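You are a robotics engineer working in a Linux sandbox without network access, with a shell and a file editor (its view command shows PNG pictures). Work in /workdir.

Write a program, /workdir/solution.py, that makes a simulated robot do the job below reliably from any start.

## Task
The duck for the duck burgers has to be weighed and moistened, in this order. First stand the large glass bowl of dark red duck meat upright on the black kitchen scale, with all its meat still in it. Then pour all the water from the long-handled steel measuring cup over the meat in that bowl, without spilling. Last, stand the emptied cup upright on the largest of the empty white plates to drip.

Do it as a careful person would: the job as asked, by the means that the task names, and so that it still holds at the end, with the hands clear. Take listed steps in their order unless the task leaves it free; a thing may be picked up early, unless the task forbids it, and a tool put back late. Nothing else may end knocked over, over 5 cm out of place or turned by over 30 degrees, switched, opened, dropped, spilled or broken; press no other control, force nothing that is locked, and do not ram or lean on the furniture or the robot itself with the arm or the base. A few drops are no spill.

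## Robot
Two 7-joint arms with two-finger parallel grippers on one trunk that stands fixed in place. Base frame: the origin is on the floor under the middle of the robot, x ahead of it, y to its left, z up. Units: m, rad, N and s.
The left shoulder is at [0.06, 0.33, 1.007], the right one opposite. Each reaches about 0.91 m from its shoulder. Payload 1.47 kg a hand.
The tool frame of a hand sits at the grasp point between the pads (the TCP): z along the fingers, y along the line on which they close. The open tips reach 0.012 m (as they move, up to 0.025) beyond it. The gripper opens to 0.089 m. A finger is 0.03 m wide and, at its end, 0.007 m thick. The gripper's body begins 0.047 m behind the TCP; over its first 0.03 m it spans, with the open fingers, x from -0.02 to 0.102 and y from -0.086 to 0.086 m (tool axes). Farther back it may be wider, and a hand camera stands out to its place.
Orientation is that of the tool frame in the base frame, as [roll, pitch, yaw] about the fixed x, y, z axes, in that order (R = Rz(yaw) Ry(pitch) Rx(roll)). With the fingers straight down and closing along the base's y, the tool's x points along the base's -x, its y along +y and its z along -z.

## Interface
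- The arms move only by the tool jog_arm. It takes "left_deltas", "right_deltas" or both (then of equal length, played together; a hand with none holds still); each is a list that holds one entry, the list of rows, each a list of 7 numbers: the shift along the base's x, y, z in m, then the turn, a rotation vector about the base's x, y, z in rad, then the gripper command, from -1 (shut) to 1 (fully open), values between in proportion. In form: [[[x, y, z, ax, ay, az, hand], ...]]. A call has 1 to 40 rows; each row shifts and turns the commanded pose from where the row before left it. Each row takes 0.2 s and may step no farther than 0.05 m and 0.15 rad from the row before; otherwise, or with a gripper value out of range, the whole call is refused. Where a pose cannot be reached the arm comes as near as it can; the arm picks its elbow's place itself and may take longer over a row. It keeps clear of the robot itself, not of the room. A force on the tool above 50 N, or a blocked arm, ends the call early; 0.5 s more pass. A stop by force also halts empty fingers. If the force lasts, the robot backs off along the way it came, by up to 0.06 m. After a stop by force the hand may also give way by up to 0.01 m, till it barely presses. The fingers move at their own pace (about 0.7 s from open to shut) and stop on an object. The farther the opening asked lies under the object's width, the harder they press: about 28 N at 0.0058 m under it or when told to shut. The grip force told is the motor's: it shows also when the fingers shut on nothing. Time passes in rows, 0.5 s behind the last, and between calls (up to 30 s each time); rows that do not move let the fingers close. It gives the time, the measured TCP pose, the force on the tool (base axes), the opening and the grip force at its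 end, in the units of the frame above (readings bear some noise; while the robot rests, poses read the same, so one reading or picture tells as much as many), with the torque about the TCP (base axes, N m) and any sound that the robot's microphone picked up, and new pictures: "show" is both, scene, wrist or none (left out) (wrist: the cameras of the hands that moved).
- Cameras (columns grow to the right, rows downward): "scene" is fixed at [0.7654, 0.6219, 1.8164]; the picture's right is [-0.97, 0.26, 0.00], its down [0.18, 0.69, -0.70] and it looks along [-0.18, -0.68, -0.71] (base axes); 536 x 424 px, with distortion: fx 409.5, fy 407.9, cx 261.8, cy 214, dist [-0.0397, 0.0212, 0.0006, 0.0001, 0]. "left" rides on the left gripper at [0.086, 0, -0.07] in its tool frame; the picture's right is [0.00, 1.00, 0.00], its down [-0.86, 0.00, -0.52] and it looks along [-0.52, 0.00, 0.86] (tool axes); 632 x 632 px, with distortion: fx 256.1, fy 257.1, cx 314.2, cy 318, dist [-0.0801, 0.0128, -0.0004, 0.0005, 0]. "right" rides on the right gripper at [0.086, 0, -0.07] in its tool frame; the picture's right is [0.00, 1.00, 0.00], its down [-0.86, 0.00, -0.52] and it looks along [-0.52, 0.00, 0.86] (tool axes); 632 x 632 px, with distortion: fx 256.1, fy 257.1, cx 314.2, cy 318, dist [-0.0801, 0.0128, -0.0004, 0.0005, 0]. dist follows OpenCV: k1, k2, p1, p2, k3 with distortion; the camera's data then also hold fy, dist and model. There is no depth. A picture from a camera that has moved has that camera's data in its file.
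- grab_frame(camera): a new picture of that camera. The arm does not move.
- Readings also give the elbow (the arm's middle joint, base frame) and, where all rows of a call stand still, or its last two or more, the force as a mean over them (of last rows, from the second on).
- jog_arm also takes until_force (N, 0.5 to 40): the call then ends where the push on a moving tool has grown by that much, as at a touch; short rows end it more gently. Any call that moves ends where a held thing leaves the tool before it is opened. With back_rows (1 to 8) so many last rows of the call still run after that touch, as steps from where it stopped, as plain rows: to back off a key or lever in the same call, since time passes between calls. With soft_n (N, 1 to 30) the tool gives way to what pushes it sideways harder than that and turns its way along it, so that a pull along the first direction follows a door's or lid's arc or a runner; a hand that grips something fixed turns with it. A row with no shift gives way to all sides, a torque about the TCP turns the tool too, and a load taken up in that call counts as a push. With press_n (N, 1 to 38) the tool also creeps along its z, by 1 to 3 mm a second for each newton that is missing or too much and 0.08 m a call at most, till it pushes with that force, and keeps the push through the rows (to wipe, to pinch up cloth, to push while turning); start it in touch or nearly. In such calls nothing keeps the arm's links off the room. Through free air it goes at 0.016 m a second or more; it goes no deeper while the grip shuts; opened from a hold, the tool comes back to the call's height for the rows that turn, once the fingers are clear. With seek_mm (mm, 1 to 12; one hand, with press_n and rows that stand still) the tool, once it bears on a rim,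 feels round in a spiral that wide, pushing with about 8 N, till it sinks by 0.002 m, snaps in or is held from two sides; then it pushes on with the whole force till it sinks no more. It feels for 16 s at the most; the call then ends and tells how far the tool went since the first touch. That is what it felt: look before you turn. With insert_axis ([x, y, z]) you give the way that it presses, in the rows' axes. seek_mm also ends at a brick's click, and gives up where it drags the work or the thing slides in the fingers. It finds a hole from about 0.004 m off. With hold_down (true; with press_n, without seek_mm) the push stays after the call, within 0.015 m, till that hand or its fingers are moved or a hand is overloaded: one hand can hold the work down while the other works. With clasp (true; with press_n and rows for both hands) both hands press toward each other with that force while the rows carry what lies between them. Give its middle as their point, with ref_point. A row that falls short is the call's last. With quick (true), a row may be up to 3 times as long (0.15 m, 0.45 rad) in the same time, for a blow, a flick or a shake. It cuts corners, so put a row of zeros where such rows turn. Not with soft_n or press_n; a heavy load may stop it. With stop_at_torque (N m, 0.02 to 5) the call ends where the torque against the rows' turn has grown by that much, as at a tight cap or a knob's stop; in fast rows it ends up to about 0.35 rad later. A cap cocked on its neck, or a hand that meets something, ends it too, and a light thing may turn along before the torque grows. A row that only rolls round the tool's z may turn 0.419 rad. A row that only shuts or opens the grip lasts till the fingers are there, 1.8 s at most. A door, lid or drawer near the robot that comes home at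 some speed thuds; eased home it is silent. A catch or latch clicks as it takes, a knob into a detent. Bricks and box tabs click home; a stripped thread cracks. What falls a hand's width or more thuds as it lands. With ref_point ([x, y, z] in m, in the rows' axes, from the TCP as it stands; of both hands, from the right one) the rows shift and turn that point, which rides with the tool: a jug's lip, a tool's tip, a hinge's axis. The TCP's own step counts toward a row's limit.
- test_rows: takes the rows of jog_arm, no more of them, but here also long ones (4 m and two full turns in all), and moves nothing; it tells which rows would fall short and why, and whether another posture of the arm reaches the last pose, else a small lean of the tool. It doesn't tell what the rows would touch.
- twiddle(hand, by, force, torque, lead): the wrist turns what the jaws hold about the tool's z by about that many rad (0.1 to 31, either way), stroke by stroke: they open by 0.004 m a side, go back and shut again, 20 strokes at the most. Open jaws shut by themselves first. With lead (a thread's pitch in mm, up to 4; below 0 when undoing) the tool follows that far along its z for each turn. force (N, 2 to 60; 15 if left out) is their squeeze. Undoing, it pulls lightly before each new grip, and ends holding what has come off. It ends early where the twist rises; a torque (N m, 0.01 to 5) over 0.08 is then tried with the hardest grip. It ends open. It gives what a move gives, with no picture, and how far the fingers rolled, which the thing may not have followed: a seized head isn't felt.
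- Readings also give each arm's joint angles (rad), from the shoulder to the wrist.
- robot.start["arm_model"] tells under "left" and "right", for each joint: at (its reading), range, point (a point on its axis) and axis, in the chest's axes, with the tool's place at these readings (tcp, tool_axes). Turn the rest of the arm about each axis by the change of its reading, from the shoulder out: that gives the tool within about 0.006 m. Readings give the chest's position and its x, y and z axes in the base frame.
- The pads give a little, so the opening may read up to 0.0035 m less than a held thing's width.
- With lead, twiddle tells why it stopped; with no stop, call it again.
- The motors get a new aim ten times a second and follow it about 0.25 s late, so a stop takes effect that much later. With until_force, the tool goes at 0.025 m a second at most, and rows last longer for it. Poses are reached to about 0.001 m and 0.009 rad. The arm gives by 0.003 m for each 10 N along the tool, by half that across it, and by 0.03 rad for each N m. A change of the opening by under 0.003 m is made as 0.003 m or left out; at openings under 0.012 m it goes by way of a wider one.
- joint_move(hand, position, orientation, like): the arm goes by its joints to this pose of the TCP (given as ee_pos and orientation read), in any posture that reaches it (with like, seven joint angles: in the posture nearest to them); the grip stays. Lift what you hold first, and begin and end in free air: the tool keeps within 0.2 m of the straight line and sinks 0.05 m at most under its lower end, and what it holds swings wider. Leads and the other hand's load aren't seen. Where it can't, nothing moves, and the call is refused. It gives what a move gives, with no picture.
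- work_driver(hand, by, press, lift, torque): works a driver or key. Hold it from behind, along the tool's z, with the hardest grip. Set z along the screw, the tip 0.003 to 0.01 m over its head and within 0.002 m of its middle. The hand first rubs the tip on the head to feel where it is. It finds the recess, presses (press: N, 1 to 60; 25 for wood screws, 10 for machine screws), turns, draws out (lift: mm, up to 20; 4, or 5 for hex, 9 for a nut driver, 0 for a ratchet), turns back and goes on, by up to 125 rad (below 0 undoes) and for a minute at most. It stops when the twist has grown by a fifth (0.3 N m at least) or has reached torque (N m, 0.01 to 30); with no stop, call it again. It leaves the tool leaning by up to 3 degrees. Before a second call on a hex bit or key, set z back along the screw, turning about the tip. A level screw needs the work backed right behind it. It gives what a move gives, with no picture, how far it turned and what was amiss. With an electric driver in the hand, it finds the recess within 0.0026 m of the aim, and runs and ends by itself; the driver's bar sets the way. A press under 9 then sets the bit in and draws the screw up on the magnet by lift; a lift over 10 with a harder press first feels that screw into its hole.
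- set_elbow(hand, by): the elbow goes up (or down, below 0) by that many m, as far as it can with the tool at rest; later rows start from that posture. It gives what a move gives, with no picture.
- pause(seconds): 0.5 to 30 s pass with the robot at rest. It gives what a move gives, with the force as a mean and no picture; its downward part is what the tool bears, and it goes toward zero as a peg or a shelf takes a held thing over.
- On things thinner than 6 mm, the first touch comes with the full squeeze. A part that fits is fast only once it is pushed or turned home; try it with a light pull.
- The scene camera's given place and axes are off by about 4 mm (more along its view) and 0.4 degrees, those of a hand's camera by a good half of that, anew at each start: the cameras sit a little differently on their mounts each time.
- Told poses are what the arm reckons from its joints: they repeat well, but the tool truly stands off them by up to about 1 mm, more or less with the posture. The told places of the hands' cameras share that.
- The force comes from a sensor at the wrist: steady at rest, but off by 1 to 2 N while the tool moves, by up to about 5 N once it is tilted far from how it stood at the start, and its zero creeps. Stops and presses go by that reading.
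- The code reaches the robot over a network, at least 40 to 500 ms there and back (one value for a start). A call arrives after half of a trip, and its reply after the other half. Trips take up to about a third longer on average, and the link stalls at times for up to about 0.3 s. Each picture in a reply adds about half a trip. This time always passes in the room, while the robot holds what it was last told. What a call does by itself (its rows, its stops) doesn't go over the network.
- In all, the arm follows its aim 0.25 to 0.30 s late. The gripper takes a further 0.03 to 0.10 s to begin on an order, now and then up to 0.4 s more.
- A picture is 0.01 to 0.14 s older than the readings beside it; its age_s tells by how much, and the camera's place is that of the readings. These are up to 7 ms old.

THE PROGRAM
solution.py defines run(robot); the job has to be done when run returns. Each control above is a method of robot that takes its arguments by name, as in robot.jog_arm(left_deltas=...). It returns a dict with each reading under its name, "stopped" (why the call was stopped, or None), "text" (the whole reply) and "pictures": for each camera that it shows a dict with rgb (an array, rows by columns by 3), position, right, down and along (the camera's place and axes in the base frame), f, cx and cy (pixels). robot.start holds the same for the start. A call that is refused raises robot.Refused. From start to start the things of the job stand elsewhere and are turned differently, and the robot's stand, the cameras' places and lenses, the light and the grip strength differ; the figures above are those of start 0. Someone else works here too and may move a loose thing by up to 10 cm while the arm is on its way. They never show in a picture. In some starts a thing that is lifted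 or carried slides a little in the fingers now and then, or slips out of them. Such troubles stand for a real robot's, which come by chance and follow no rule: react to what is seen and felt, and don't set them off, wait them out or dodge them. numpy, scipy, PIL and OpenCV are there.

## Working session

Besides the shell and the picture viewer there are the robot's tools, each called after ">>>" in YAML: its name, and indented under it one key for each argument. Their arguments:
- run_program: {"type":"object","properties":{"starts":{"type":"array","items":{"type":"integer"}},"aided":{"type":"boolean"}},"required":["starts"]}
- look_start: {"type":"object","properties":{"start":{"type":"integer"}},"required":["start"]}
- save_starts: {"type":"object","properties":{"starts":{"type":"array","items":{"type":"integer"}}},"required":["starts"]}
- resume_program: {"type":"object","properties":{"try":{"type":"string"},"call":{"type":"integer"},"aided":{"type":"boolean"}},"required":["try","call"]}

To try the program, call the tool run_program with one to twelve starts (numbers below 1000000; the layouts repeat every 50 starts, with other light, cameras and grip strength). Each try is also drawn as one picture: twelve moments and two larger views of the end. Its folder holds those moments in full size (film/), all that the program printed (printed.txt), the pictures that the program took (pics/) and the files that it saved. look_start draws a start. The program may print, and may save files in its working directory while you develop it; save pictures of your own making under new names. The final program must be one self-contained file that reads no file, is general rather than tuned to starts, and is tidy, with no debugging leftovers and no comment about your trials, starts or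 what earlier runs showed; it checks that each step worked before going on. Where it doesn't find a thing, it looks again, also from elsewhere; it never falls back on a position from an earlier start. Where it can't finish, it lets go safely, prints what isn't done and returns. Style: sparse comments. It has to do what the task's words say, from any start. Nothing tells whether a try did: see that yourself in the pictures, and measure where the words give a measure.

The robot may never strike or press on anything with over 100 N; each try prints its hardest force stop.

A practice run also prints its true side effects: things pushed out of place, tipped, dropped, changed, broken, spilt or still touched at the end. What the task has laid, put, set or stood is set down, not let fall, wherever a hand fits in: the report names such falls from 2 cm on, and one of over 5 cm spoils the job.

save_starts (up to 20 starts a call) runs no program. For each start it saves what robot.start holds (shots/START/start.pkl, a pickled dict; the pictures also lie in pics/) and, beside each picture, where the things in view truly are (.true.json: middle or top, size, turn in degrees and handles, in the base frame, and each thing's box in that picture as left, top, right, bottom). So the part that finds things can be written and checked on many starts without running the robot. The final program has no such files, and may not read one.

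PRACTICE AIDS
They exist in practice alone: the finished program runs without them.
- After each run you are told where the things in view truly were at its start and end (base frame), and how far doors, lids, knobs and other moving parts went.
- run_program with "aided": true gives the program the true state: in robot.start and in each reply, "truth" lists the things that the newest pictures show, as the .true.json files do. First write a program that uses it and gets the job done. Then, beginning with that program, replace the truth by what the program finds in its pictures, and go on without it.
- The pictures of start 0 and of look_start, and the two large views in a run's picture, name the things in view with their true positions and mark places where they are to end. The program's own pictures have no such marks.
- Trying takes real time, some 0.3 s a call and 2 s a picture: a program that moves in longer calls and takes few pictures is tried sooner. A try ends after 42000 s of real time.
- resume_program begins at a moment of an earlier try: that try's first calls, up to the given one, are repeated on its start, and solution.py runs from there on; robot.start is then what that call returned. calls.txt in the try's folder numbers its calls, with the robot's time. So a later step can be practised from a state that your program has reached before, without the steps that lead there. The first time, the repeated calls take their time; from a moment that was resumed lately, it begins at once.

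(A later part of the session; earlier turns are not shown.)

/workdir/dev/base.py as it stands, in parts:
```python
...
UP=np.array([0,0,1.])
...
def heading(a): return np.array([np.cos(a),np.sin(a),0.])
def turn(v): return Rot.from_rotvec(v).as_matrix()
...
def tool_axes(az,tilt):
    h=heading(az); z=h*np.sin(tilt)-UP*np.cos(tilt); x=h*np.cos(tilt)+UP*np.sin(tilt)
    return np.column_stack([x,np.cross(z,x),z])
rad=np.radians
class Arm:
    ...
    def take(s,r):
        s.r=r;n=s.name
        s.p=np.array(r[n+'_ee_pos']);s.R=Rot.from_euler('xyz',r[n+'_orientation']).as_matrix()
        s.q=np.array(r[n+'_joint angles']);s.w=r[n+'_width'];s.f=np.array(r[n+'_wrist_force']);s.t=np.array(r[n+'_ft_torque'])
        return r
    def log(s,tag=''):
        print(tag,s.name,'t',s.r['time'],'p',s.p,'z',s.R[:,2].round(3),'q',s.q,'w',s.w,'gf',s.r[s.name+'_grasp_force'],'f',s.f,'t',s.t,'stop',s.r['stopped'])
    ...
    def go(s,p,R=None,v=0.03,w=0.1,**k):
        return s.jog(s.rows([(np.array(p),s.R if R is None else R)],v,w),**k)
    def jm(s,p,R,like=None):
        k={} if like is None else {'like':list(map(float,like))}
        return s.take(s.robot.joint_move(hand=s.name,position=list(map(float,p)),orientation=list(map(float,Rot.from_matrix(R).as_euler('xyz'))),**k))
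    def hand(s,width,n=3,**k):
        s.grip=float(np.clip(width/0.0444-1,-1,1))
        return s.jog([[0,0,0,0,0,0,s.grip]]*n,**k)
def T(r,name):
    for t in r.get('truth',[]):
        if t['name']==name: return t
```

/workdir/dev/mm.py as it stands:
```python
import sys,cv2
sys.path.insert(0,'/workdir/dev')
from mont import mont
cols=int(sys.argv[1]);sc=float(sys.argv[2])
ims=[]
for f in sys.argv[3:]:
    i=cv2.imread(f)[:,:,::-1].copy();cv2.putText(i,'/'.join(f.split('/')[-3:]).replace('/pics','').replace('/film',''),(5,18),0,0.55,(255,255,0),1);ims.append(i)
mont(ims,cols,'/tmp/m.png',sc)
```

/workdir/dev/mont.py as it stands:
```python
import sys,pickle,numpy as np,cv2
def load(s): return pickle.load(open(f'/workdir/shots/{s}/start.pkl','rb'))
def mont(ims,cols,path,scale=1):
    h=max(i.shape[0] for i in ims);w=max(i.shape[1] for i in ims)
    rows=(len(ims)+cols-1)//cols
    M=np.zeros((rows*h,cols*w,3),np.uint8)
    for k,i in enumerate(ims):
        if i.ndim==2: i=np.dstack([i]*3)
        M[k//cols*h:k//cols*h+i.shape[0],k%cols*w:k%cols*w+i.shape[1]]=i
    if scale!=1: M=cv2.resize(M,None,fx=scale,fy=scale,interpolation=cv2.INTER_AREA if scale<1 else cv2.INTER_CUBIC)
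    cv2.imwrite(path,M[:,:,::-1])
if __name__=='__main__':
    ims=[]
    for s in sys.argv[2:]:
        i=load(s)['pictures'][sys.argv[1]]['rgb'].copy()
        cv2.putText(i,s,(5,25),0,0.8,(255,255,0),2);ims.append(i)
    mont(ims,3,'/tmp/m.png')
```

View /tmp/m.png

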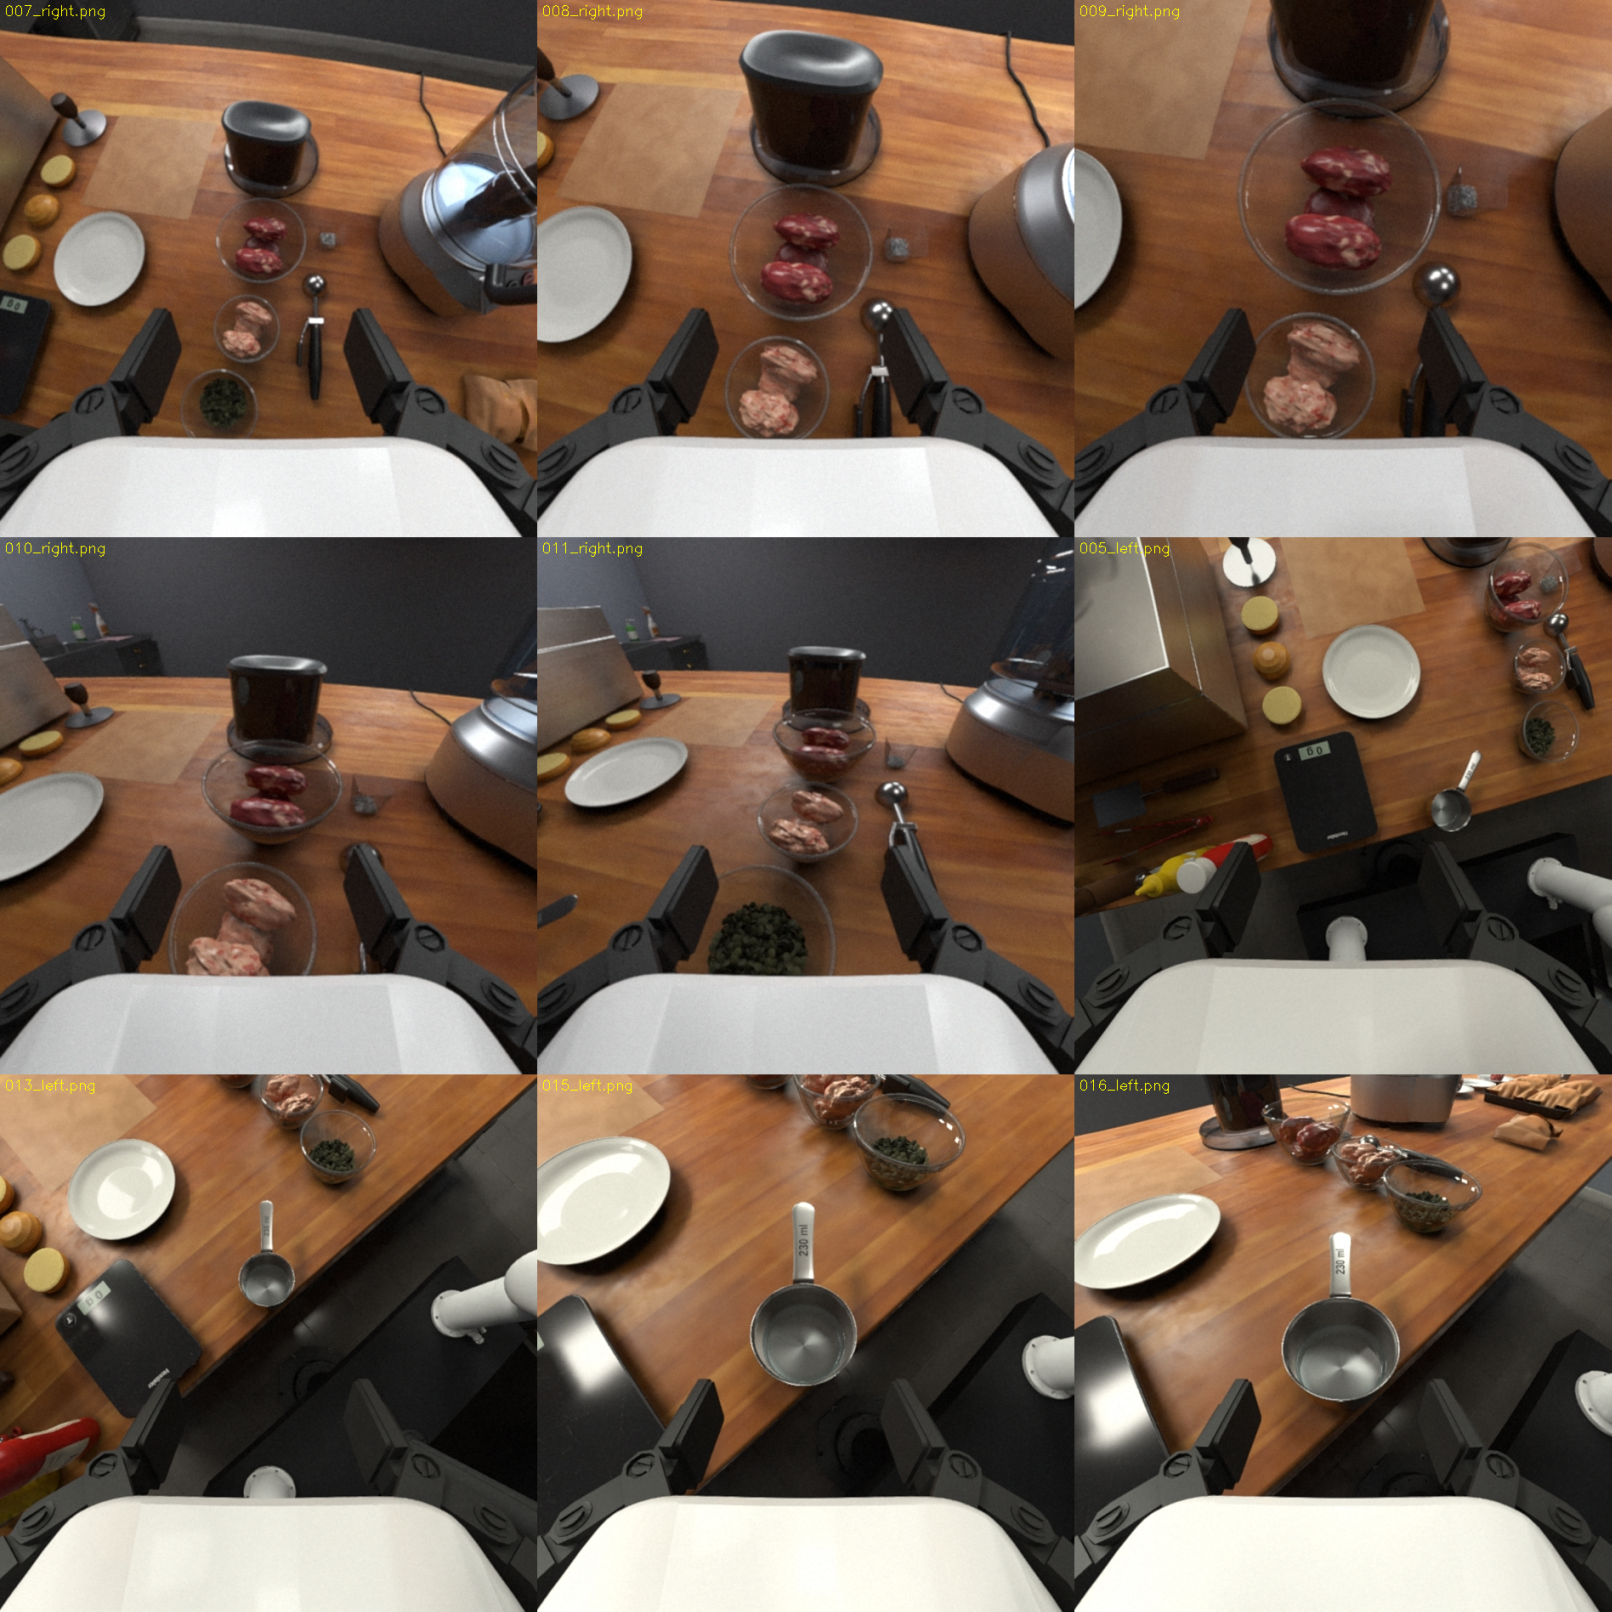

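```bash
cd /workdir && cat > dev/cam.py <<'E'
import json,cv2,numpy as np
def loadpic(path):
    d=json.load(open(path.replace('.png','.json')))
    for k in('position','right','down','along','dist'): d[k]=np.array(d[k],float)
    d['rgb']=cv2.imread(path)[:,:,::-1].copy();return d
def project(c,P):
    d=np.asarray(P)-c['position'];z=d@c['along'];x=d@c['right']/z;y=d@c['down']/z
    k1,k2,p1,p2,k3=c['dist'];r2=x*x+y*y;g=1+r2*(k1+r2*(k2+r2*k3))
    return np.stack([c['cx']+c['f']*(x*g+2*p1*x*y+p2*(r2+2*x*x)),c['cy']+c['fy']*(y*g+p1*(r2+2*y*y)+2*p2*x*y)],-1)
E
cat > /tmp/z.py <<'E'
import sys;sys.path.insert(0,'/workdir/dev')
from mont import *;from cam import *
ims=[]
prof=[(0.076,0.076),(0.0705,0.06),(0.0625,0.04),(0.051,0.02),(0.033,0.0)]
for ov in(0,1):
  for f in['011_right','016_left','010_right']:
    c=loadpic(f'/workdir/runs/004_start1/pics/{f}.png')
    u=project(c,[0.77,-0.219,0.968]).astype(int);h=100 if f=='010_right' else 70
    S=550/(2*h)
    im=cv2.resize(c['rgb'][u[1]-h:u[1]+h,u[0]-h:u[0]+h] if u[1]>=h else np.pad(c['rgb'],((h,0),(0,0),(0,0)))[u[1]:u[1]+2*h,u[0]-h:u[0]+h],(550,550),interpolation=cv2.INTER_CUBIC)
    im=(255*(im/255)**0.65).astype(np.uint8)
    a=np.linspace(0,2*np.pi,100)
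    if ov:
      for r,z in prof:
        q=(project(c,np.c_[0.77+r*np.cos(a),-0.219+r*np.sin(a),0*a+0.93+z])-u+h+.5)*S-.5
        for x,y in q: cv2.circle(im,(int(x),int(y)),1,(0,255,0),-1)
    ims.append(im)
mont(ims,3,'/tmp/m.png')
E
python3 /tmp/z.py; cat runs/004_start1/pics/007_scene.json
```

```text
{"position": [0.9424, -0.6211, 1.7758], "right": [0.6602, 0.7511, 0.0], "down": [0.5555, -0.4882, -0.6731], "along": [-0.5056, 0.4444, -0.7396], "f": 401.7, "cx": 261.8, "cy": 214.0, "fy": 400.2, "dist": [-0.0397, 0.0212, 0.0006, 0.0001, 0], "model": "radial", "age_s": 0.108}
```

View /tmp/m.png

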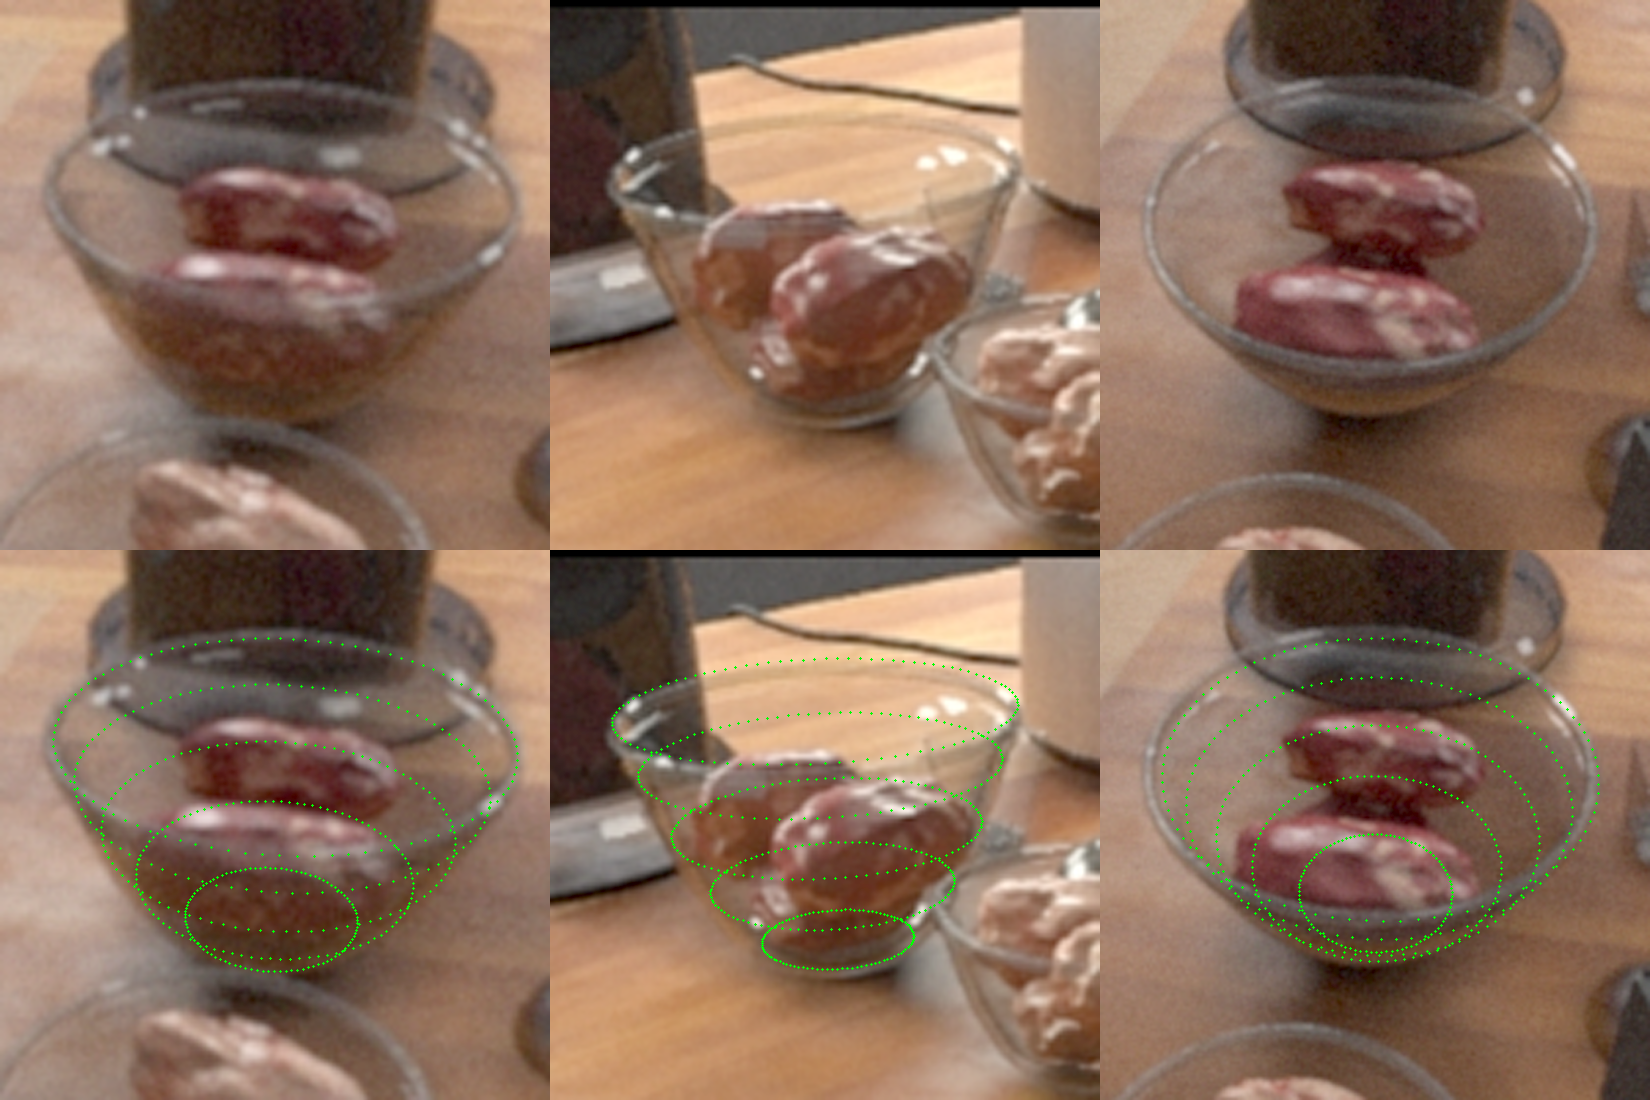

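```bash
cd /workdir && cat >> dev/base.py <<'E'
def stretch(shoulder,p,R):
    d=p-0.2465*R[:,2]-shoulder; ax=d@R[:,2]
    return np.hypot(ax,np.sqrt(d@d-ax*ax)-0.076)
def rim_grasp(c,beta,gamma,depth=0.005,s=rad(20)):
    e=heading(beta);n=e*np.cos(s)-UP*np.sin(s);w=-UP*np.cos(s)-e*np.sin(s);t=np.cross(UP,e)
    z=w*np.cos(gamma)+t*np.sin(gamma);y=n;x=np.cross(y,z)
    if x[2]<0: x,y=-x,-y
    return np.array([c[0],c[1],1.005])+e*0.0745+w*depth,np.column_stack([x,y,z])
E
cat > /tmp/r.py <<'E'
exec(open('/workdir/dev/base.py').read())
S=np.array([.06,-.33,1.007])
for c in([.92,-.269],[.933,-.164]):
  print(c,'gamma',list(range(0,80,10)))
  for b in range(180,70,-15):
    print(b,[round(stretch(S,*rim_grasp(c,rad(b),rad(-g))),3).item() for g in range(0,80,10)])
for r in(.8,.84,.86,.88): print(r,[round(stretch(S,np.array([.06+r,-.33,.97]),tool_axes(0,rad(t))),3).item() for t in range(30,75,5)])
E
python3 /tmp/r.py
cat > dev/e2.py <<'E'
def show(r,*names):
    for t in r['truth']:
        if any(n in t['name'] for n in names): print('   ',{k:v for k,v in t.items() if k!='box'})
def run(robot):
    L,R=Arm(robot,'left'),Arm(robot,'right')
    st=robot.start
    b=np.array(T(st,'large glass bowl')['centre']);sc=np.array(T(st,'kitchen scale pan')['top'])
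    R.jm([0.5,-0.3,1.28],tool_axes(0,rad(30)),like=[0,-.3,0,1.2,0,1.2,0])
    r=R.go(b+[-.1,0,0.13],tool_axes(0,rad(40)),show='wrist');show(r,'duck','large')
    b=np.array(T(r,'large glass bowl')['centre'])
    p,A=rim_grasp(b,rad(120),rad(-45))
    R.grip=0.035/.0444-1
    r=R.go(p-0.06*A[:,2]+0.02*UP,A,show='both');R.log('pre');show(r,'large')
    r=R.go(p,A,v=0.01,show='both');R.log('at');show(r,'large')
    r=R.hand(0,show='both');R.log('shut');show(r,'large')
    r=R.go(p+0.02*UP,A,v=0.005,show='both');R.log('lift');show(r,'large')
    R.take(robot.pause(seconds=1));R.log('pause')
    r=R.go(p+0.08*UP,A,v=0.01,show='both');R.log('lift');show(r,'large')
    Y=turn(UP*rad(45));A2=Y@A;p2=sc+Y@(p-[b[0],b[1],.93])
    r=R.go(p2+0.06*UP,A2,v=0.02,show='both');R.log('over');show(r,'large')
    r=R.go(p2+0.015*UP,A2,v=0.01,show='wrist');R.log('low');show(r,'large')
    r=R.go(p2-0.005*UP,A2,v=0.002,until_force=4,show='both');R.log('down');show(r,'large');print(r['text'][:300])
    r=R.hand(0.035,show='both');R.log('open');show(r,'large')
    r=R.go(R.p-0.06*A2[:,2]+0.02*UP,A2,v=0.01,show='both');R.log('back');show(r,'large','duck')
    R.go(R.p+[-.05,-.05,.1])
    R.go([0.45,-0.35,1.28],tool_axes(0,rad(30)),show='both')
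E
cat dev/base.py dev/e2.py > solution.py
```

```text
[0.92, -0.269] gamma [0, 10, 20, 30, 40, 50, 60, 70]
180 [0.665, 0.662, 0.663, 0.667, 0.673, 0.682, 0.693, 0.705]
165 [0.674, 0.659, 0.648, 0.64, 0.635, 0.634, 0.637, 0.644]
150 [0.695, 0.669, 0.646, 0.627, 0.613, 0.603, 0.598, 0.598]
135 [0.725, 0.69, 0.658, 0.63, 0.608, 0.591, 0.581, 0.576]
120 [0.762, 0.721, 0.682, 0.647, 0.618, 0.597, 0.583, 0.577]
105 [0.802, 0.758, 0.715, 0.676, 0.643, 0.617, 0.6, 0.594]
90 [0.843, 0.799, 0.756, 0.715, 0.679, 0.649, 0.627, 0.615]
75 [0.883, 0.841, 0.8, 0.76, 0.724, 0.692, 0.666, 0.648]
[0.933, -0.164] gamma [0, 10, 20, 30, 40, 50, 60, 70]
180 [0.693, 0.685, 0.68, 0.678, 0.68, 0.684, 0.691, 0.702]
165 [0.707, 0.687, 0.671, 0.658, 0.649, 0.644, 0.643, 0.647]
150 [0.732, 0.702, 0.675, 0.652, 0.634, 0.621, 0.614, 0.611]
135 [0.766, 0.728, 0.693, 0.662, 0.637, 0.618, 0.606, 0.6]
120 [0.805, 0.762, 0.721, 0.684, 0.654, 0.63, 0.616, 0.61]
105 [0.846, 0.801, 0.758, 0.718, 0.683, 0.656, 0.637, 0.629]
90 [0.886, 0.843, 0.8, 0.76, 0.723, 0.693, 0.669, 0.654]
75 [0.924, 0.884, 0.845, 0.807, 0.771, 0.74, 0.714, 0.694]
0.8 [0.626, 0.609, 0.592, 0.578, 0.566, 0.556, 0.549, 0.544, 0.543]
0.84 [0.665, 0.648, 0.632, 0.618, 0.606, 0.596, 0.589, 0.584, 0.583]
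0.86 [0.685, 0.667, 0.652, 0.637, 0.626, 0.616, 0.609, 0.604, 0.603]
0.88 [0.705, 0.687, 0.671, 0.657, 0.645, 0.636, 0.629, 0.624, 0.623]
```

>>> run_program:
  starts: [0,1,3]
  aided: true

```text
start 0: the program ran to its end; ended at 42 s after 15 calls; force stops 0; side effects: none; picture: runs/005_start0/film.png
truly, at the start (base frame, m): large glass bowl middle [0.92, -0.269, 0.968], turned 90.0 degrees; kitchen scale pan top [0.617, 0.215, 0.948], turned 90.0 degrees; measuring cup middle [0.545, 0.024, 0.956], turned 83.0 degrees; side plate top [0.805, -0.01, 0.936], turned 70.0 degrees; tomato ketchup bottle flip lid middle [0.565, 0.39, 1.13], turned to -0.0 degrees (shut 0.0, open 150.0)
truly, at the end (base frame, m): large glass bowl middle [0.615, 0.216, 0.986], turned 135.0 degrees; kitchen scale pan top [0.617, 0.215, 0.948], turned 90.0 degrees; measuring cup middle [0.545, 0.024, 0.956], turned 83.0 degrees; side plate top [0.805, -0.01, 0.936], turned 70.0 degrees; glass herb bowl middle [0.635, -0.25, 0.958], turned 90.0 degrees; tomato ketchup bottle flip lid middle [0.565, 0.39, 1.13], turned to -0.0 degrees (shut 0.0, open 150.0); duck meat piece middle [0.591, 0.192, 0.991]; duck fat piece middle [0.742, -0.263, 0.967]; scoop thumb lever middle [0.744, -0.368, 0.949], turned to -0.0 degrees (shut 0.0, open 12.0)
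truly, parts that move: tomato ketchup bottle flip lid turns from 0 (shut) to 150 (open) degrees: -0 at the start, -0 to -0 on the way, -0 at the end; scoop thumb lever turns from 0 (shut) to 12 (open) degrees: -0 at the start, -0 to -0 on the way, -0 at the end; kitchen scale tare button slides from 0 (shut) to 2 (open) mm: -0 at the start, -0 to -0 on the way, -0 at the end
 'large glass bowl', 'centre': [0.617, 0.216, 1.043], 'size': [0.156, 0.152, 0.076], 'yaw': 136.0, 'tilt': 4, 'foot_top_z': [0.999, 1.088]}
low right t 28.6 p [0.5465 0.2336 1.0329] z [ 0.418  0.62  -0.664] q [ 0.414  0.51   0.501  1.635 -0.319  0.222 -0.422] w 0.0087 gf 28.1 f [ 0.5  0.6 -6.4] t [0.2  0.34 0.01] stop None
    {'name': 'large glass bowl', 'centre': [0.616, 0.216, 0.998], 'size': [0.156, 0.152, 0.076], 'yaw': 137.0, 'tilt': 3, 'foot_top_z': [0.953, 1.042]}
down right t 30.9 p [0.5463 0.2332 1.0222] z [ 0.421  0.621 -0.661] q [ 0.424  0.517  0.48   1.655 -0.335  0.188 -0.41 ] w 0.0085 gf 28.0 f [ 0.9  0.3 -3.8] t [0.22 0.13 0.07] stop stopped in row 9 (right hand): the force on the tool changed by as much as was asked; the commanded pose now lies on the row's line, as far along as the tool got
    {'name': 'large glass bowl', 'centre': [0.616, 0.216, 0.988], 'size': [0.156, 0.152, 0.076], 'yaw': 137.0, 'tilt': 3, 'foot_top_z': [0.945, 1.031]}
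time: 30.9
left_ee_pos: [0.295, 0.1249, 1.2832]
left_orientation: [3.14, 0.0, -3.141]
left_wrist_force: [0.1, 0.1, 0.0]
left_ft_torque: [-0.02, 0.0, 0.0]
left_width: 0.0888
left_grasp_force: 0.1
left_joint angles: [0.775, -0.284, -0.038, 1.374, -0.012, 2.053, -2.41]
left_elbow: [0.0391, 0.354, 1.302
open right t 32.7 p [0.5463 0.2332 1.0222] z [ 0.415  0.622 -0.664] q [ 0.415  0.52   0.492  1.651 -0.326  0.195 -0.417] w 0.0352 gf 0.1 f [ 0.7  0.  -1. ] t [0.14 0.04 0.07] stop None
    {'name': 'large glass bowl', 'centre': [0.615, 0.216, 0.986], 'size': [0.156, 0.152, 0.076], 'yaw': 135.0, 'tilt': 0, 'foot_top_z': [0.948, 1.024]}
back right t 35.0 p [0.5214 0.1958 1.0816] z [ 0.416  0.617 -0.668] q [ 0.236  0.319  0.66   1.778 -0.187  0.278 -0.517] w 0.0352 gf 0.0 f [ 0.6  0.  -1.5] t [ 0.17 -0.01  0.06] stop None
    {'name': 'large glass bowl', 'centre': [0.615, 0.216, 0.986], 'size': [0.156, 0.152, 0.076], 'yaw': 135.0, 'tilt': 0, 'foot_top_z': [0.948, 1.024]}
    {'name': 'duck meat piece', 'centre': [0.591, 0.192, 0.991], 'corners': [[0.557, 0.204, 0.992], [0.602, 0.157, 0.99], [0.626, 0.18, 0.99], [0.581, 0.227, 0.993]], 'top_z': 1.009}
    {'name': 'duck meat piece', 'centre': [0.614, 0.217, 0.966], 'corners': [[0.581, 0.208, 0.966], [0.628, 0.18, 0.965], [0.647, 0.229, 0.964], [0.606, 0.25, 0.966]], 'top_z': 0.98}
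    {'name': 'duck meat piece', 'centre': [0.64, 0.24, 0.989], 'corners': [[0.607, 0.265, 0.993], [0.651, 0.205, 0.989], [0.674, 0.227, 0.989], [0.628, 0.271, 0.989]], 'top_z': 1.009}

start 1: the program ran to its end; ended at 48 s after 15 calls; force stops 0; side effects: none; picture: runs/005_start1/film.png
truly, at the start (base frame, m): large glass bowl middle [0.77, -0.219, 0.968], turned 90.0 degrees; kitchen scale pan top [0.467, 0.265, 0.948], turned 90.0 degrees; measuring cup middle [0.421, 0.014, 0.956], turned -42.0 degrees; side plate top [0.7, 0.11, 0.936], turned 90.0 degrees; tomato ketchup bottle flip lid middle [0.415, 0.44, 1.13], turned to -0.0 degrees (shut 0.0, open 150.0); tomato ketchup bottle middle [0.415, 0.44, 1.028], turned 90.0 degrees; kitchen scale middle [0.485, 0.265, 0.939], turned 90.0 degrees; kitchen scale tare button middle [0.571, 0.32, 0.949], slid to -0.0 (shut 0.0, open 0.002); half burger wrapper middle [0.536, -0.679, 0.947], its own corners [[0.534, -0.663, 0.934], [0.544, -0.667, 0.936], [0.549, -0.711, 0.93], [0.542, -0.713, 0.93]], 39% lying open; mild mustard bottle middle [0.41, 0.54, 1.022], turned 90.0 degrees; beef burger half middle [0.539, -0.703, 0.948]
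truly, at the end (base frame, m): large glass bowl middle [0.467, 0.265, 0.986], turned 132.0 degrees; kitchen scale pan top [0.467, 0.265, 0.948], turned 90.0 degrees; measuring cup middle [0.421, 0.014, 0.956], turned -42.0 degrees; side plate top [0.7, 0.11, 0.936], turned 90.0 degrees; tomato ketchup bottle flip lid middle [0.415, 0.44, 1.13], turned to -0.0 degrees (shut 0.0, open 150.0); duck meat piece middle [0.441, 0.243, 0.991]; duck meat piece middle [0.493, 0.287, 0.989]; duck meat piece middle [0.466, 0.266, 0.966]; tomato ketchup bottle middle [0.415, 0.44, 1.028], turned 90.0 degrees; glass herb bowl middle [0.485, -0.2, 0.958], turned 90.0 degrees; scoop thumb lever middle [0.594, -0.318, 0.949], turned to -0.0 degrees (shut 0.0, open 12.0); kitchen scale middle [0.485, 0.265, 0.939], turned 90.0 degrees; duck fat piece middle [0.592, -0.212, 0.967]; portion scoop middle [0.629, -0.344, 0.942], turned 97.0 degrees; small glass bowl middle [0.618, -0.22, 0.956], turned 90.0 degrees; duck fat piece middle [0.644, -0.226, 0.962]
truly, parts that move: tomato ketchup bottle flip lid turns from 0 (shut) to 150 (open) degrees: -0 at the start, -0 to -0 on the way, -0 at the end; kitchen scale tare button slides from 0 (shut) to 2 (open) mm: -0 at the start, -0 to -0 on the way, -0 at the end; scoop thumb lever turns from 0 (shut) to 12 (open) degrees: -0 at the start, -0 to -0 on the way, -0 at the end
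large glass bowl', 'centre': [0.471, 0.256, 1.039], 'size': [0.156, 0.152, 0.076], 'yaw': 134.0, 'tilt': 4, 'foot_top_z': [0.994, 1.083]}
low right t 32.3 p [0.3971 0.283  1.0336] z [ 0.415  0.622 -0.664] q [ 0.607  0.353  0.475  1.806 -0.78   0.229  0.222] w 0.0088 gf 28.2 f [ 0.2  0.2 -5.2] t [0.08 0.4  0.01] stop None
    {'name': 'large glass bowl', 'centre': [0.468, 0.264, 0.995], 'size': [0.156, 0.152, 0.076], 'yaw': 135.0, 'tilt': 4, 'foot_top_z': [0.95, 1.04]}
down right t 35.0 p [0.3972 0.2842 1.0257] z [ 0.422  0.618 -0.663] q [ 0.634  0.363  0.443  1.806 -0.82   0.216  0.262] w 0.0088 gf 28.4 f [ 0.7 -0.1 -3.3] t [ 0.    0.22 -0.04] stop stopped in row 8 (right hand): the force on the tool changed by as much as was asked; the commanded pose now lies on the row's line, as far along as the tool got
    {'name': 'large glass bowl', 'centre': [0.468, 0.265, 0.988], 'size': [0.156, 0.152, 0.076], 'yaw': 135.0, 'tilt': 3, 'foot_top_z': [0.945, 1.032]}
time: 35.0
left_ee_pos: [0.3314, 0.209, 1.2719]
left_orientation: [3.141, 0.0, -3.14]
left_wrist_force: [-0.2, -0.5, -0.3]
left_ft_torque: [0.08, -0.04, 0.0]
left_width: 0.0888
left_grasp_force: 0.1
left_joint angles: [0.963, -0.391, -0.332, 1.475, -0.14, 2.035, -2.55]
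left_elbow: [0.037, 0.394, 1.2
open right t 37.4 p [0.3972 0.2838 1.0258] z [ 0.416  0.62  -0.666] q [ 0.62   0.363  0.457  1.806 -0.801  0.218  0.243] w 0.0351 gf 0.0 f [ 0.2  0.2 -0.1] t [0.   0.03 0.  ] stop None
    {'name': 'large glass bowl', 'centre': [0.467, 0.265, 0.986], 'size': [0.156, 0.152, 0.076], 'yaw': 132.0, 'tilt': 0, 'foot_top_z': [0.948, 1.024]}
back right t 40.3 p [0.3726 0.2462 1.0854] z [ 0.414  0.619 -0.667] q [ 0.449  0.141  0.635  1.944 -0.499  0.269  0.01 ] w 0.0351 gf 0.2 f [ 0.4  0.2 -0.1] t [-0.01  0.05  0.02] stop None
    {'name': 'large glass bowl', 'centre': [0.467, 0.265, 0.986], 'size': [0.156, 0.152, 0.076], 'yaw': 132.0, 'tilt': 0, 'foot_top_z': [0.948, 1.024]}
    {'name': 'duck meat piece', 'centre': [0.441, 0.243, 0.991], 'corners': [[0.408, 0.258, 0.992], [0.449, 0.207, 0.99], [0.475, 0.229, 0.99], [0.434, 0.278, 0.992]], 'top_z': 1.009}
    {'name': 'duck meat piece', 'centre': [0.466, 0.266, 0.966], 'corners': [[0.433, 0.259, 0.965], [0.478, 0.228, 0.965], [0.5, 0.276, 0.964], [0.46, 0.299, 0.966]], 'top_z': 0.98}
    {'name': 'duck meat piece', 'centre': [0.493, 0.287, 0.989], 'corners': [[0.461, 0.314, 0.993], [0.502, 0.253, 0.989], [0.526, 0.273, 0.989], [0.483, 0.32, 0.989]], 'top_z': 1.009}

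start 3: the program ran to its end; ended at 37 s after 15 calls; force stops 0; side effects: none; picture: runs/005_start3/film.png
truly, at the start (base frame, m): large glass bowl middle [0.92, -0.269, 0.968], turned 90.0 degrees; kitchen scale pan top [0.617, 0.215, 0.948], turned 90.0 degrees; measuring cup middle [0.564, 0.005, 0.956], turned 78.0 degrees; side plate top [0.85, 0.06, 0.936], turned 90.0 degrees; tomato ketchup bottle flip lid middle [0.565, 0.39, 1.13], turned to -0.0 degrees (shut 0.0, open 150.0)
truly, at the end (base frame, m): large glass bowl middle [0.615, 0.218, 0.986], turned 137.0 degrees; kitchen scale pan top [0.617, 0.215, 0.948], turned 90.0 degrees; measuring cup middle [0.564, 0.005, 0.956], turned 78.0 degrees; side plate top [0.85, 0.06, 0.936], turned 90.0 degrees; glass herb bowl middle [0.635, -0.25, 0.958], turned 90.0 degrees; tomato ketchup bottle flip lid middle [0.565, 0.39, 1.13], turned to -0.0 degrees (shut 0.0, open 150.0); duck meat piece middle [0.593, 0.192, 0.99]; duck fat piece middle [0.742, -0.263, 0.967]; scoop thumb lever middle [0.744, -0.368, 0.949], turned to -0.0 degrees (shut 0.0, open 12.0)
truly, parts that move: tomato ketchup bottle flip lid turns from 0 (shut) to 150 (open) degrees: -0 at the start, -0 to -0 on the way, -0 at the end; scoop thumb lever turns from 0 (shut) to 12 (open) degrees: -0 at the start, -0 to -0 on the way, -0 at the end; kitchen scale tare button slides from 0 (shut) to 2 (open) mm: -0 at the start, -0 to -0 on the way, -0 at the end
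': 'large glass bowl', 'centre': [0.617, 0.217, 1.04], 'size': [0.156, 0.152, 0.076], 'yaw': 137.0, 'tilt': 3, 'foot_top_z': [0.997, 1.083]}
low right t 25.6 p [0.5464 0.2334 1.0333] z [ 0.417  0.617 -0.668] q [ 0.424  0.504  0.489  1.635 -0.3    0.227 -0.433] w 0.0091 gf 25.8 f [ 0.4 -0.3 -5.3] t [0.15 0.42 0.02] stop None
    {'name': 'large glass bowl', 'centre': [0.616, 0.217, 0.995], 'size': [0.156, 0.152, 0.076], 'yaw': 137.0, 'tilt': 3, 'foot_top_z': [0.951, 1.039]}
down right t 27.9 p [0.5466 0.234  1.0243] z [ 0.425  0.617 -0.663] q [ 0.443  0.513  0.461  1.648 -0.319  0.195 -0.417] w 0.0087 gf 26.0 f [ 0.3 -0.2 -3.6] t [0.11 0.22 0.01] stop stopped in row 8 (right hand): the force on the tool changed by as much as was asked; the commanded pose now lies on the row's line, as far along as the tool got
    {'name': 'large glass bowl', 'centre': [0.617, 0.218, 0.987], 'size': [0.156, 0.152, 0.076], 'yaw': 137.0, 'tilt': 2, 'foot_top_z': [0.946, 1.029]}
time: 27.9
left_ee_pos: [0.2968, 0.1209, 1.2963]
left_orientation: [3.141, 0.0, 3.141]
left_wrist_force: [0.5, -0.1, 0.2]
left_ft_torque: [0.02, 0.07, 0.0]
left_width: 0.0887
left_grasp_force: 0.1
left_joint angles: [0.716, -0.236, 0.005, 1.281, 0.002, 2.096, -2.419]
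left_elbow: [0.0469, 0.3411, 1.3
open right t 29.5 p [0.5467 0.2341 1.0241] z [ 0.416  0.621 -0.664] q [ 0.424  0.518  0.485  1.644 -0.307  0.202 -0.438] w 0.0355 gf 0.0 f [ 0.3  0.  -0.3] t [0.05 0.03 0.01] stop None
    {'name': 'large glass bowl', 'centre': [0.615, 0.218, 0.986], 'size': [0.156, 0.152, 0.076], 'yaw': 137.0, 'tilt': 0, 'foot_top_z': [0.948, 1.024]}
back right t 31.7 p [0.5218 0.1964 1.0837] z [ 0.416  0.619 -0.666] q [ 0.25   0.316  0.646  1.775 -0.164  0.279 -0.527] w 0.0355 gf 0.1 f [ 0.3 -0.1 -0.3] t [0.07 0.02 0.  ] stop None
    {'name': 'large glass bowl', 'centre': [0.615, 0.218, 0.986], 'size': [0.156, 0.152, 0.076], 'yaw': 137.0, 'tilt': 0, 'foot_top_z': [0.948, 1.024]}
    {'name': 'duck meat piece', 'centre': [0.593, 0.192, 0.99], 'corners': [[0.558, 0.202, 0.991], [0.607, 0.158, 0.989], [0.629, 0.183, 0.99], [0.581, 0.226, 0.993]], 'top_z': 1.009}
    {'name': 'duck meat piece', 'centre': [0.616, 0.219, 0.966], 'corners': [[0.583, 0.208, 0.966], [0.631, 0.182, 0.965], [0.648, 0.232, 0.964], [0.606, 0.251, 0.966]], 'top_z': 0.98}
    {'name': 'duck meat piece', 'centre': [0.64, 0.242, 0.989], 'corners': [[0.607, 0.267, 0.993], [0.652, 0.208, 0.989], [0.674, 0.23, 0.99], [0.628, 0.274, 0.989]], 'top_z': 1.009}
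```

```bash
cd /workdir && for s in 0 1 3; do sed -e "s/'size[^]]*], //; s/ q \[[^]]*\]//; s/'name': //" runs/005_start$s/printed.txt | head -17 | grep -v duck| cut -c1-170; done; cd runs/005_start0/pics; ls; python3 /workdir/dev/mm.py 3 0.8 003_right.png 004_right.png 006_right.png 009_right.png 011_right.png 010_scene.png
```

```text
    {'large glass bowl', 'centre': [0.92, -0.269, 0.968], 'yaw': 90.0, 'tilt': 0, 'foot_top_z': [0.93, 1.006]}
pre right t 10.4 p [ 0.8399 -0.2143  1.0593] z [ 0.733  0.144 -0.665] w 0.0357 gf 0.0 f [-0.1  0.1 -1.2] t [ 0.07 -0.1   0.  ] stop None
    {'large glass bowl', 'centre': [0.92, -0.269, 0.968], 'yaw': 90.0, 'tilt': 0, 'foot_top_z': [0.93, 1.006]}
at right t 12.7 p [ 0.8841 -0.2063  1.0002] z [ 0.736  0.141 -0.662] w 0.0357 gf 0.1 f [-0.6 -0.2 -1.2] t [ 0.09 -0.12  0.02] stop None
    {'large glass bowl', 'centre': [0.92, -0.269, 0.968], 'yaw': 90.0, 'tilt': 0, 'foot_top_z': [0.93, 1.006]}
shut right t 14.4 p [ 0.884  -0.2066  1.0004] z [ 0.74   0.139 -0.658] w 0.0087 gf 27.7 f [-1.4 -0.8 -1. ] t [ 0.08 -0.21 -0.08] stop None
    {'large glass bowl', 'centre': [0.922, -0.269, 0.969], 'yaw': 92.0, 'tilt': 1, 'foot_top_z': [0.928, 1.01]}
lift right t 16.0 p [ 0.8831 -0.2051  1.0201] z [ 0.73   0.149 -0.668] w 0.0085 gf 27.7 f [-0.3 -0.2 -6.3] t [0.4  0.11 0.02] stop None
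    {'large glass bowl', 'centre': [0.92, -0.266, 0.984], 'yaw': 92.0, 'tilt': 4, 'foot_top_z': [0.938, 1.029]}
pause right t 17.7 p [ 0.8834 -0.2055  1.0197] z [ 0.727  0.143 -0.671] w 0.0087 gf 27.8 f [-0.1 -0.3 -6.7] t [0.4  0.09 0.02] stop None
lift right t 19.7 p [ 0.8834 -0.2062  1.0803] z [ 0.737  0.15  -0.659] w 0.0087 gf 27.9 f [-0.1  0.  -6.6] t [0.38 0.1  0.  ] stop None
    {'large glass bowl', 'centre': [0.77, -0.219, 0.968], 'yaw': 90.0, 'tilt': 0, 'foot_top_z': [0.93, 1.006]}
pre right t 10.5 p [ 0.69   -0.163   1.0595] z [ 0.736  0.142 -0.662] w 0.0349 gf 0.1 f [ 0.3  0.2 -0.1] t [ 0.    0.02 -0.01] stop None
    {'large glass bowl', 'centre': [0.77, -0.219, 0.968], 'yaw': 90.0, 'tilt': 0, 'foot_top_z': [0.93, 1.006]}
at right t 13.4 p [ 0.7335 -0.1544  0.9998] z [ 0.731  0.149 -0.666] w 0.0349 gf 0.0 f [0.3 1.  0. ] t [-0.08  0.02 -0.09] stop None
    {'large glass bowl', 'centre': [0.77, -0.219, 0.968], 'yaw': 90.0, 'tilt': 0, 'foot_top_z': [0.93, 1.006]}
shut right t 15.8 p [ 0.7335 -0.1563  1.0004] z [ 0.733  0.145 -0.664] w 0.0084 gf 28.4 f [-0.8 -0.1  0. ] t [ 0.   -0.04 -0.13] stop None
    {'large glass bowl', 'centre': [0.773, -0.219, 0.969], 'yaw': 93.0, 'tilt': 2, 'foot_top_z': [0.928, 1.011]}
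lift right t 18.1 p [ 0.7336 -0.155   1.0193] z [ 0.73   0.148 -0.667] w 0.0084 gf 28.0 f [ 0.6  0.1 -5.8] t [ 0.3   0.23 -0.03] stop None
    {'large glass bowl', 'centre': [0.771, -0.216, 0.984], 'yaw': 92.0, 'tilt': 4, 'foot_top_z': [0.939, 1.029]}
pause right t 20.4 p [ 0.7338 -0.1555  1.0194] z [ 0.73   0.147 -0.668] w 0.0084 gf 27.6 f [ 0.4  0.4 -5.2] t [ 0.28  0.23 -0.06] stop None
lift right t 22.8 p [ 0.7342 -0.1558  1.0813] z [ 0.733  0.144 -0.664] w 0.0084 gf 28.3 f [ 0.5  0.2 -5.6] t [ 0.31  0.2  -0.03] stop None
    {'large glass bowl', 'centre': [0.92, -0.269, 0.968], 'yaw': 90.0, 'tilt': 0, 'foot_top_z': [0.93, 1.006]}
pre right t 8.7 p [ 0.8401 -0.2141  1.0605] z [ 0.735  0.144 -0.662] w 0.0355 gf 0.0 f [-0.3 -0.6  0.6] t [0.11 0.06 0.06] stop None
    {'large glass bowl', 'centre': [0.92, -0.269, 0.968], 'yaw': 90.0, 'tilt': 0, 'foot_top_z': [0.93, 1.006]}
at right t 10.9 p [ 0.8832 -0.2063  1.0009] z [ 0.735  0.145 -0.662] w 0.0355 gf 0.0 f [-0.3 -0.5  0.4] t [0.1  0.05 0.05] stop None
    {'large glass bowl', 'centre': [0.92, -0.269, 0.968], 'yaw': 90.0, 'tilt': 0, 'foot_top_z': [0.93, 1.006]}
shut right t 12.6 p [ 0.8833 -0.207   1.0006] z [ 0.738  0.143 -0.66 ] w 0.0087 gf 26.0 f [-0.7 -2.2  1. ] t [ 0.1  -0.09 -0.05] stop None
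    {'large glass bowl', 'centre': [0.922, -0.268, 0.969], 'yaw': 93.0, 'tilt': 1, 'foot_top_z': [0.929, 1.008]}
lift right t 14.0 p [ 0.8839 -0.2054  1.0161] z [ 0.724  0.154 -0.673] w 0.0087 gf 26.0 f [-0.3 -0.7 -4.8] t [0.41 0.21 0.04] stop None
    {'large glass bowl', 'centre': [0.922, -0.265, 0.977], 'yaw': 92.0, 'tilt': 4, 'foot_top_z': [0.932, 1.022]}
pause right t 15.6 p [ 0.8837 -0.2047  1.0182] z [ 0.725  0.157 -0.671] w 0.0087 gf 25.7 f [-0.3 -0.8 -5. ] t [0.45 0.22 0.07] stop None
lift right t 17.6 p [ 0.8832 -0.206   1.0822] z [ 0.734  0.142 -0.664] w 0.0087 gf 25.7 f [ 0.  -0.7 -4.7] t [0.42 0.27 0.05] stop None
000_left.json
000_left.png
000_right.json
000_right.png
000_scene.json
000_scene.png
002_right.json
002_right.png
004_right.json
004_right.png
004_scene.json
004_scene.png
005_right.json
005_right.png
005_scene.json
005_scene.png
006_right.json
006_right.png
006_scene.json
006_scene.png
007_right.json
007_right.png
007_scene.json
007_scene.png
009_right.json
009_right.png
009_scene.json
009_scene.png
010_right.json
010_right.png
010_scene.json
010_scene.png
011_right.json
011_right.png
012_right.json
012_right.png
012_scene.json
012_scene.png
013_right.json
013_right.png
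013_scene.json
013_scene.png
014_right.json
014_right.png
014_scene.json
014_scene.png
016_right.json
016_right.png
016_scene.json
016_scene.png[ WARN:0@0.020] global loadsave.cpp:275 findDecoder imread_('003_right.png'): can't open/read file: check file path/integrity
Traceback (most recent call last):
  File "/workdir/dev/mm.py", line 7, in <module>
    i=cv2.imread(f)[:,:,::-1].copy();cv2.putText(i,'/'.join(f.split('/')[-3:]).replace('/pics','').replace('/film',''),(5,18),0,0.55,(255,255,0),1);ims.append(i)
      ~~~~~~~~~~~~~^^^^^^^^^^
TypeError: 'NoneType' object is not subscriptable
```

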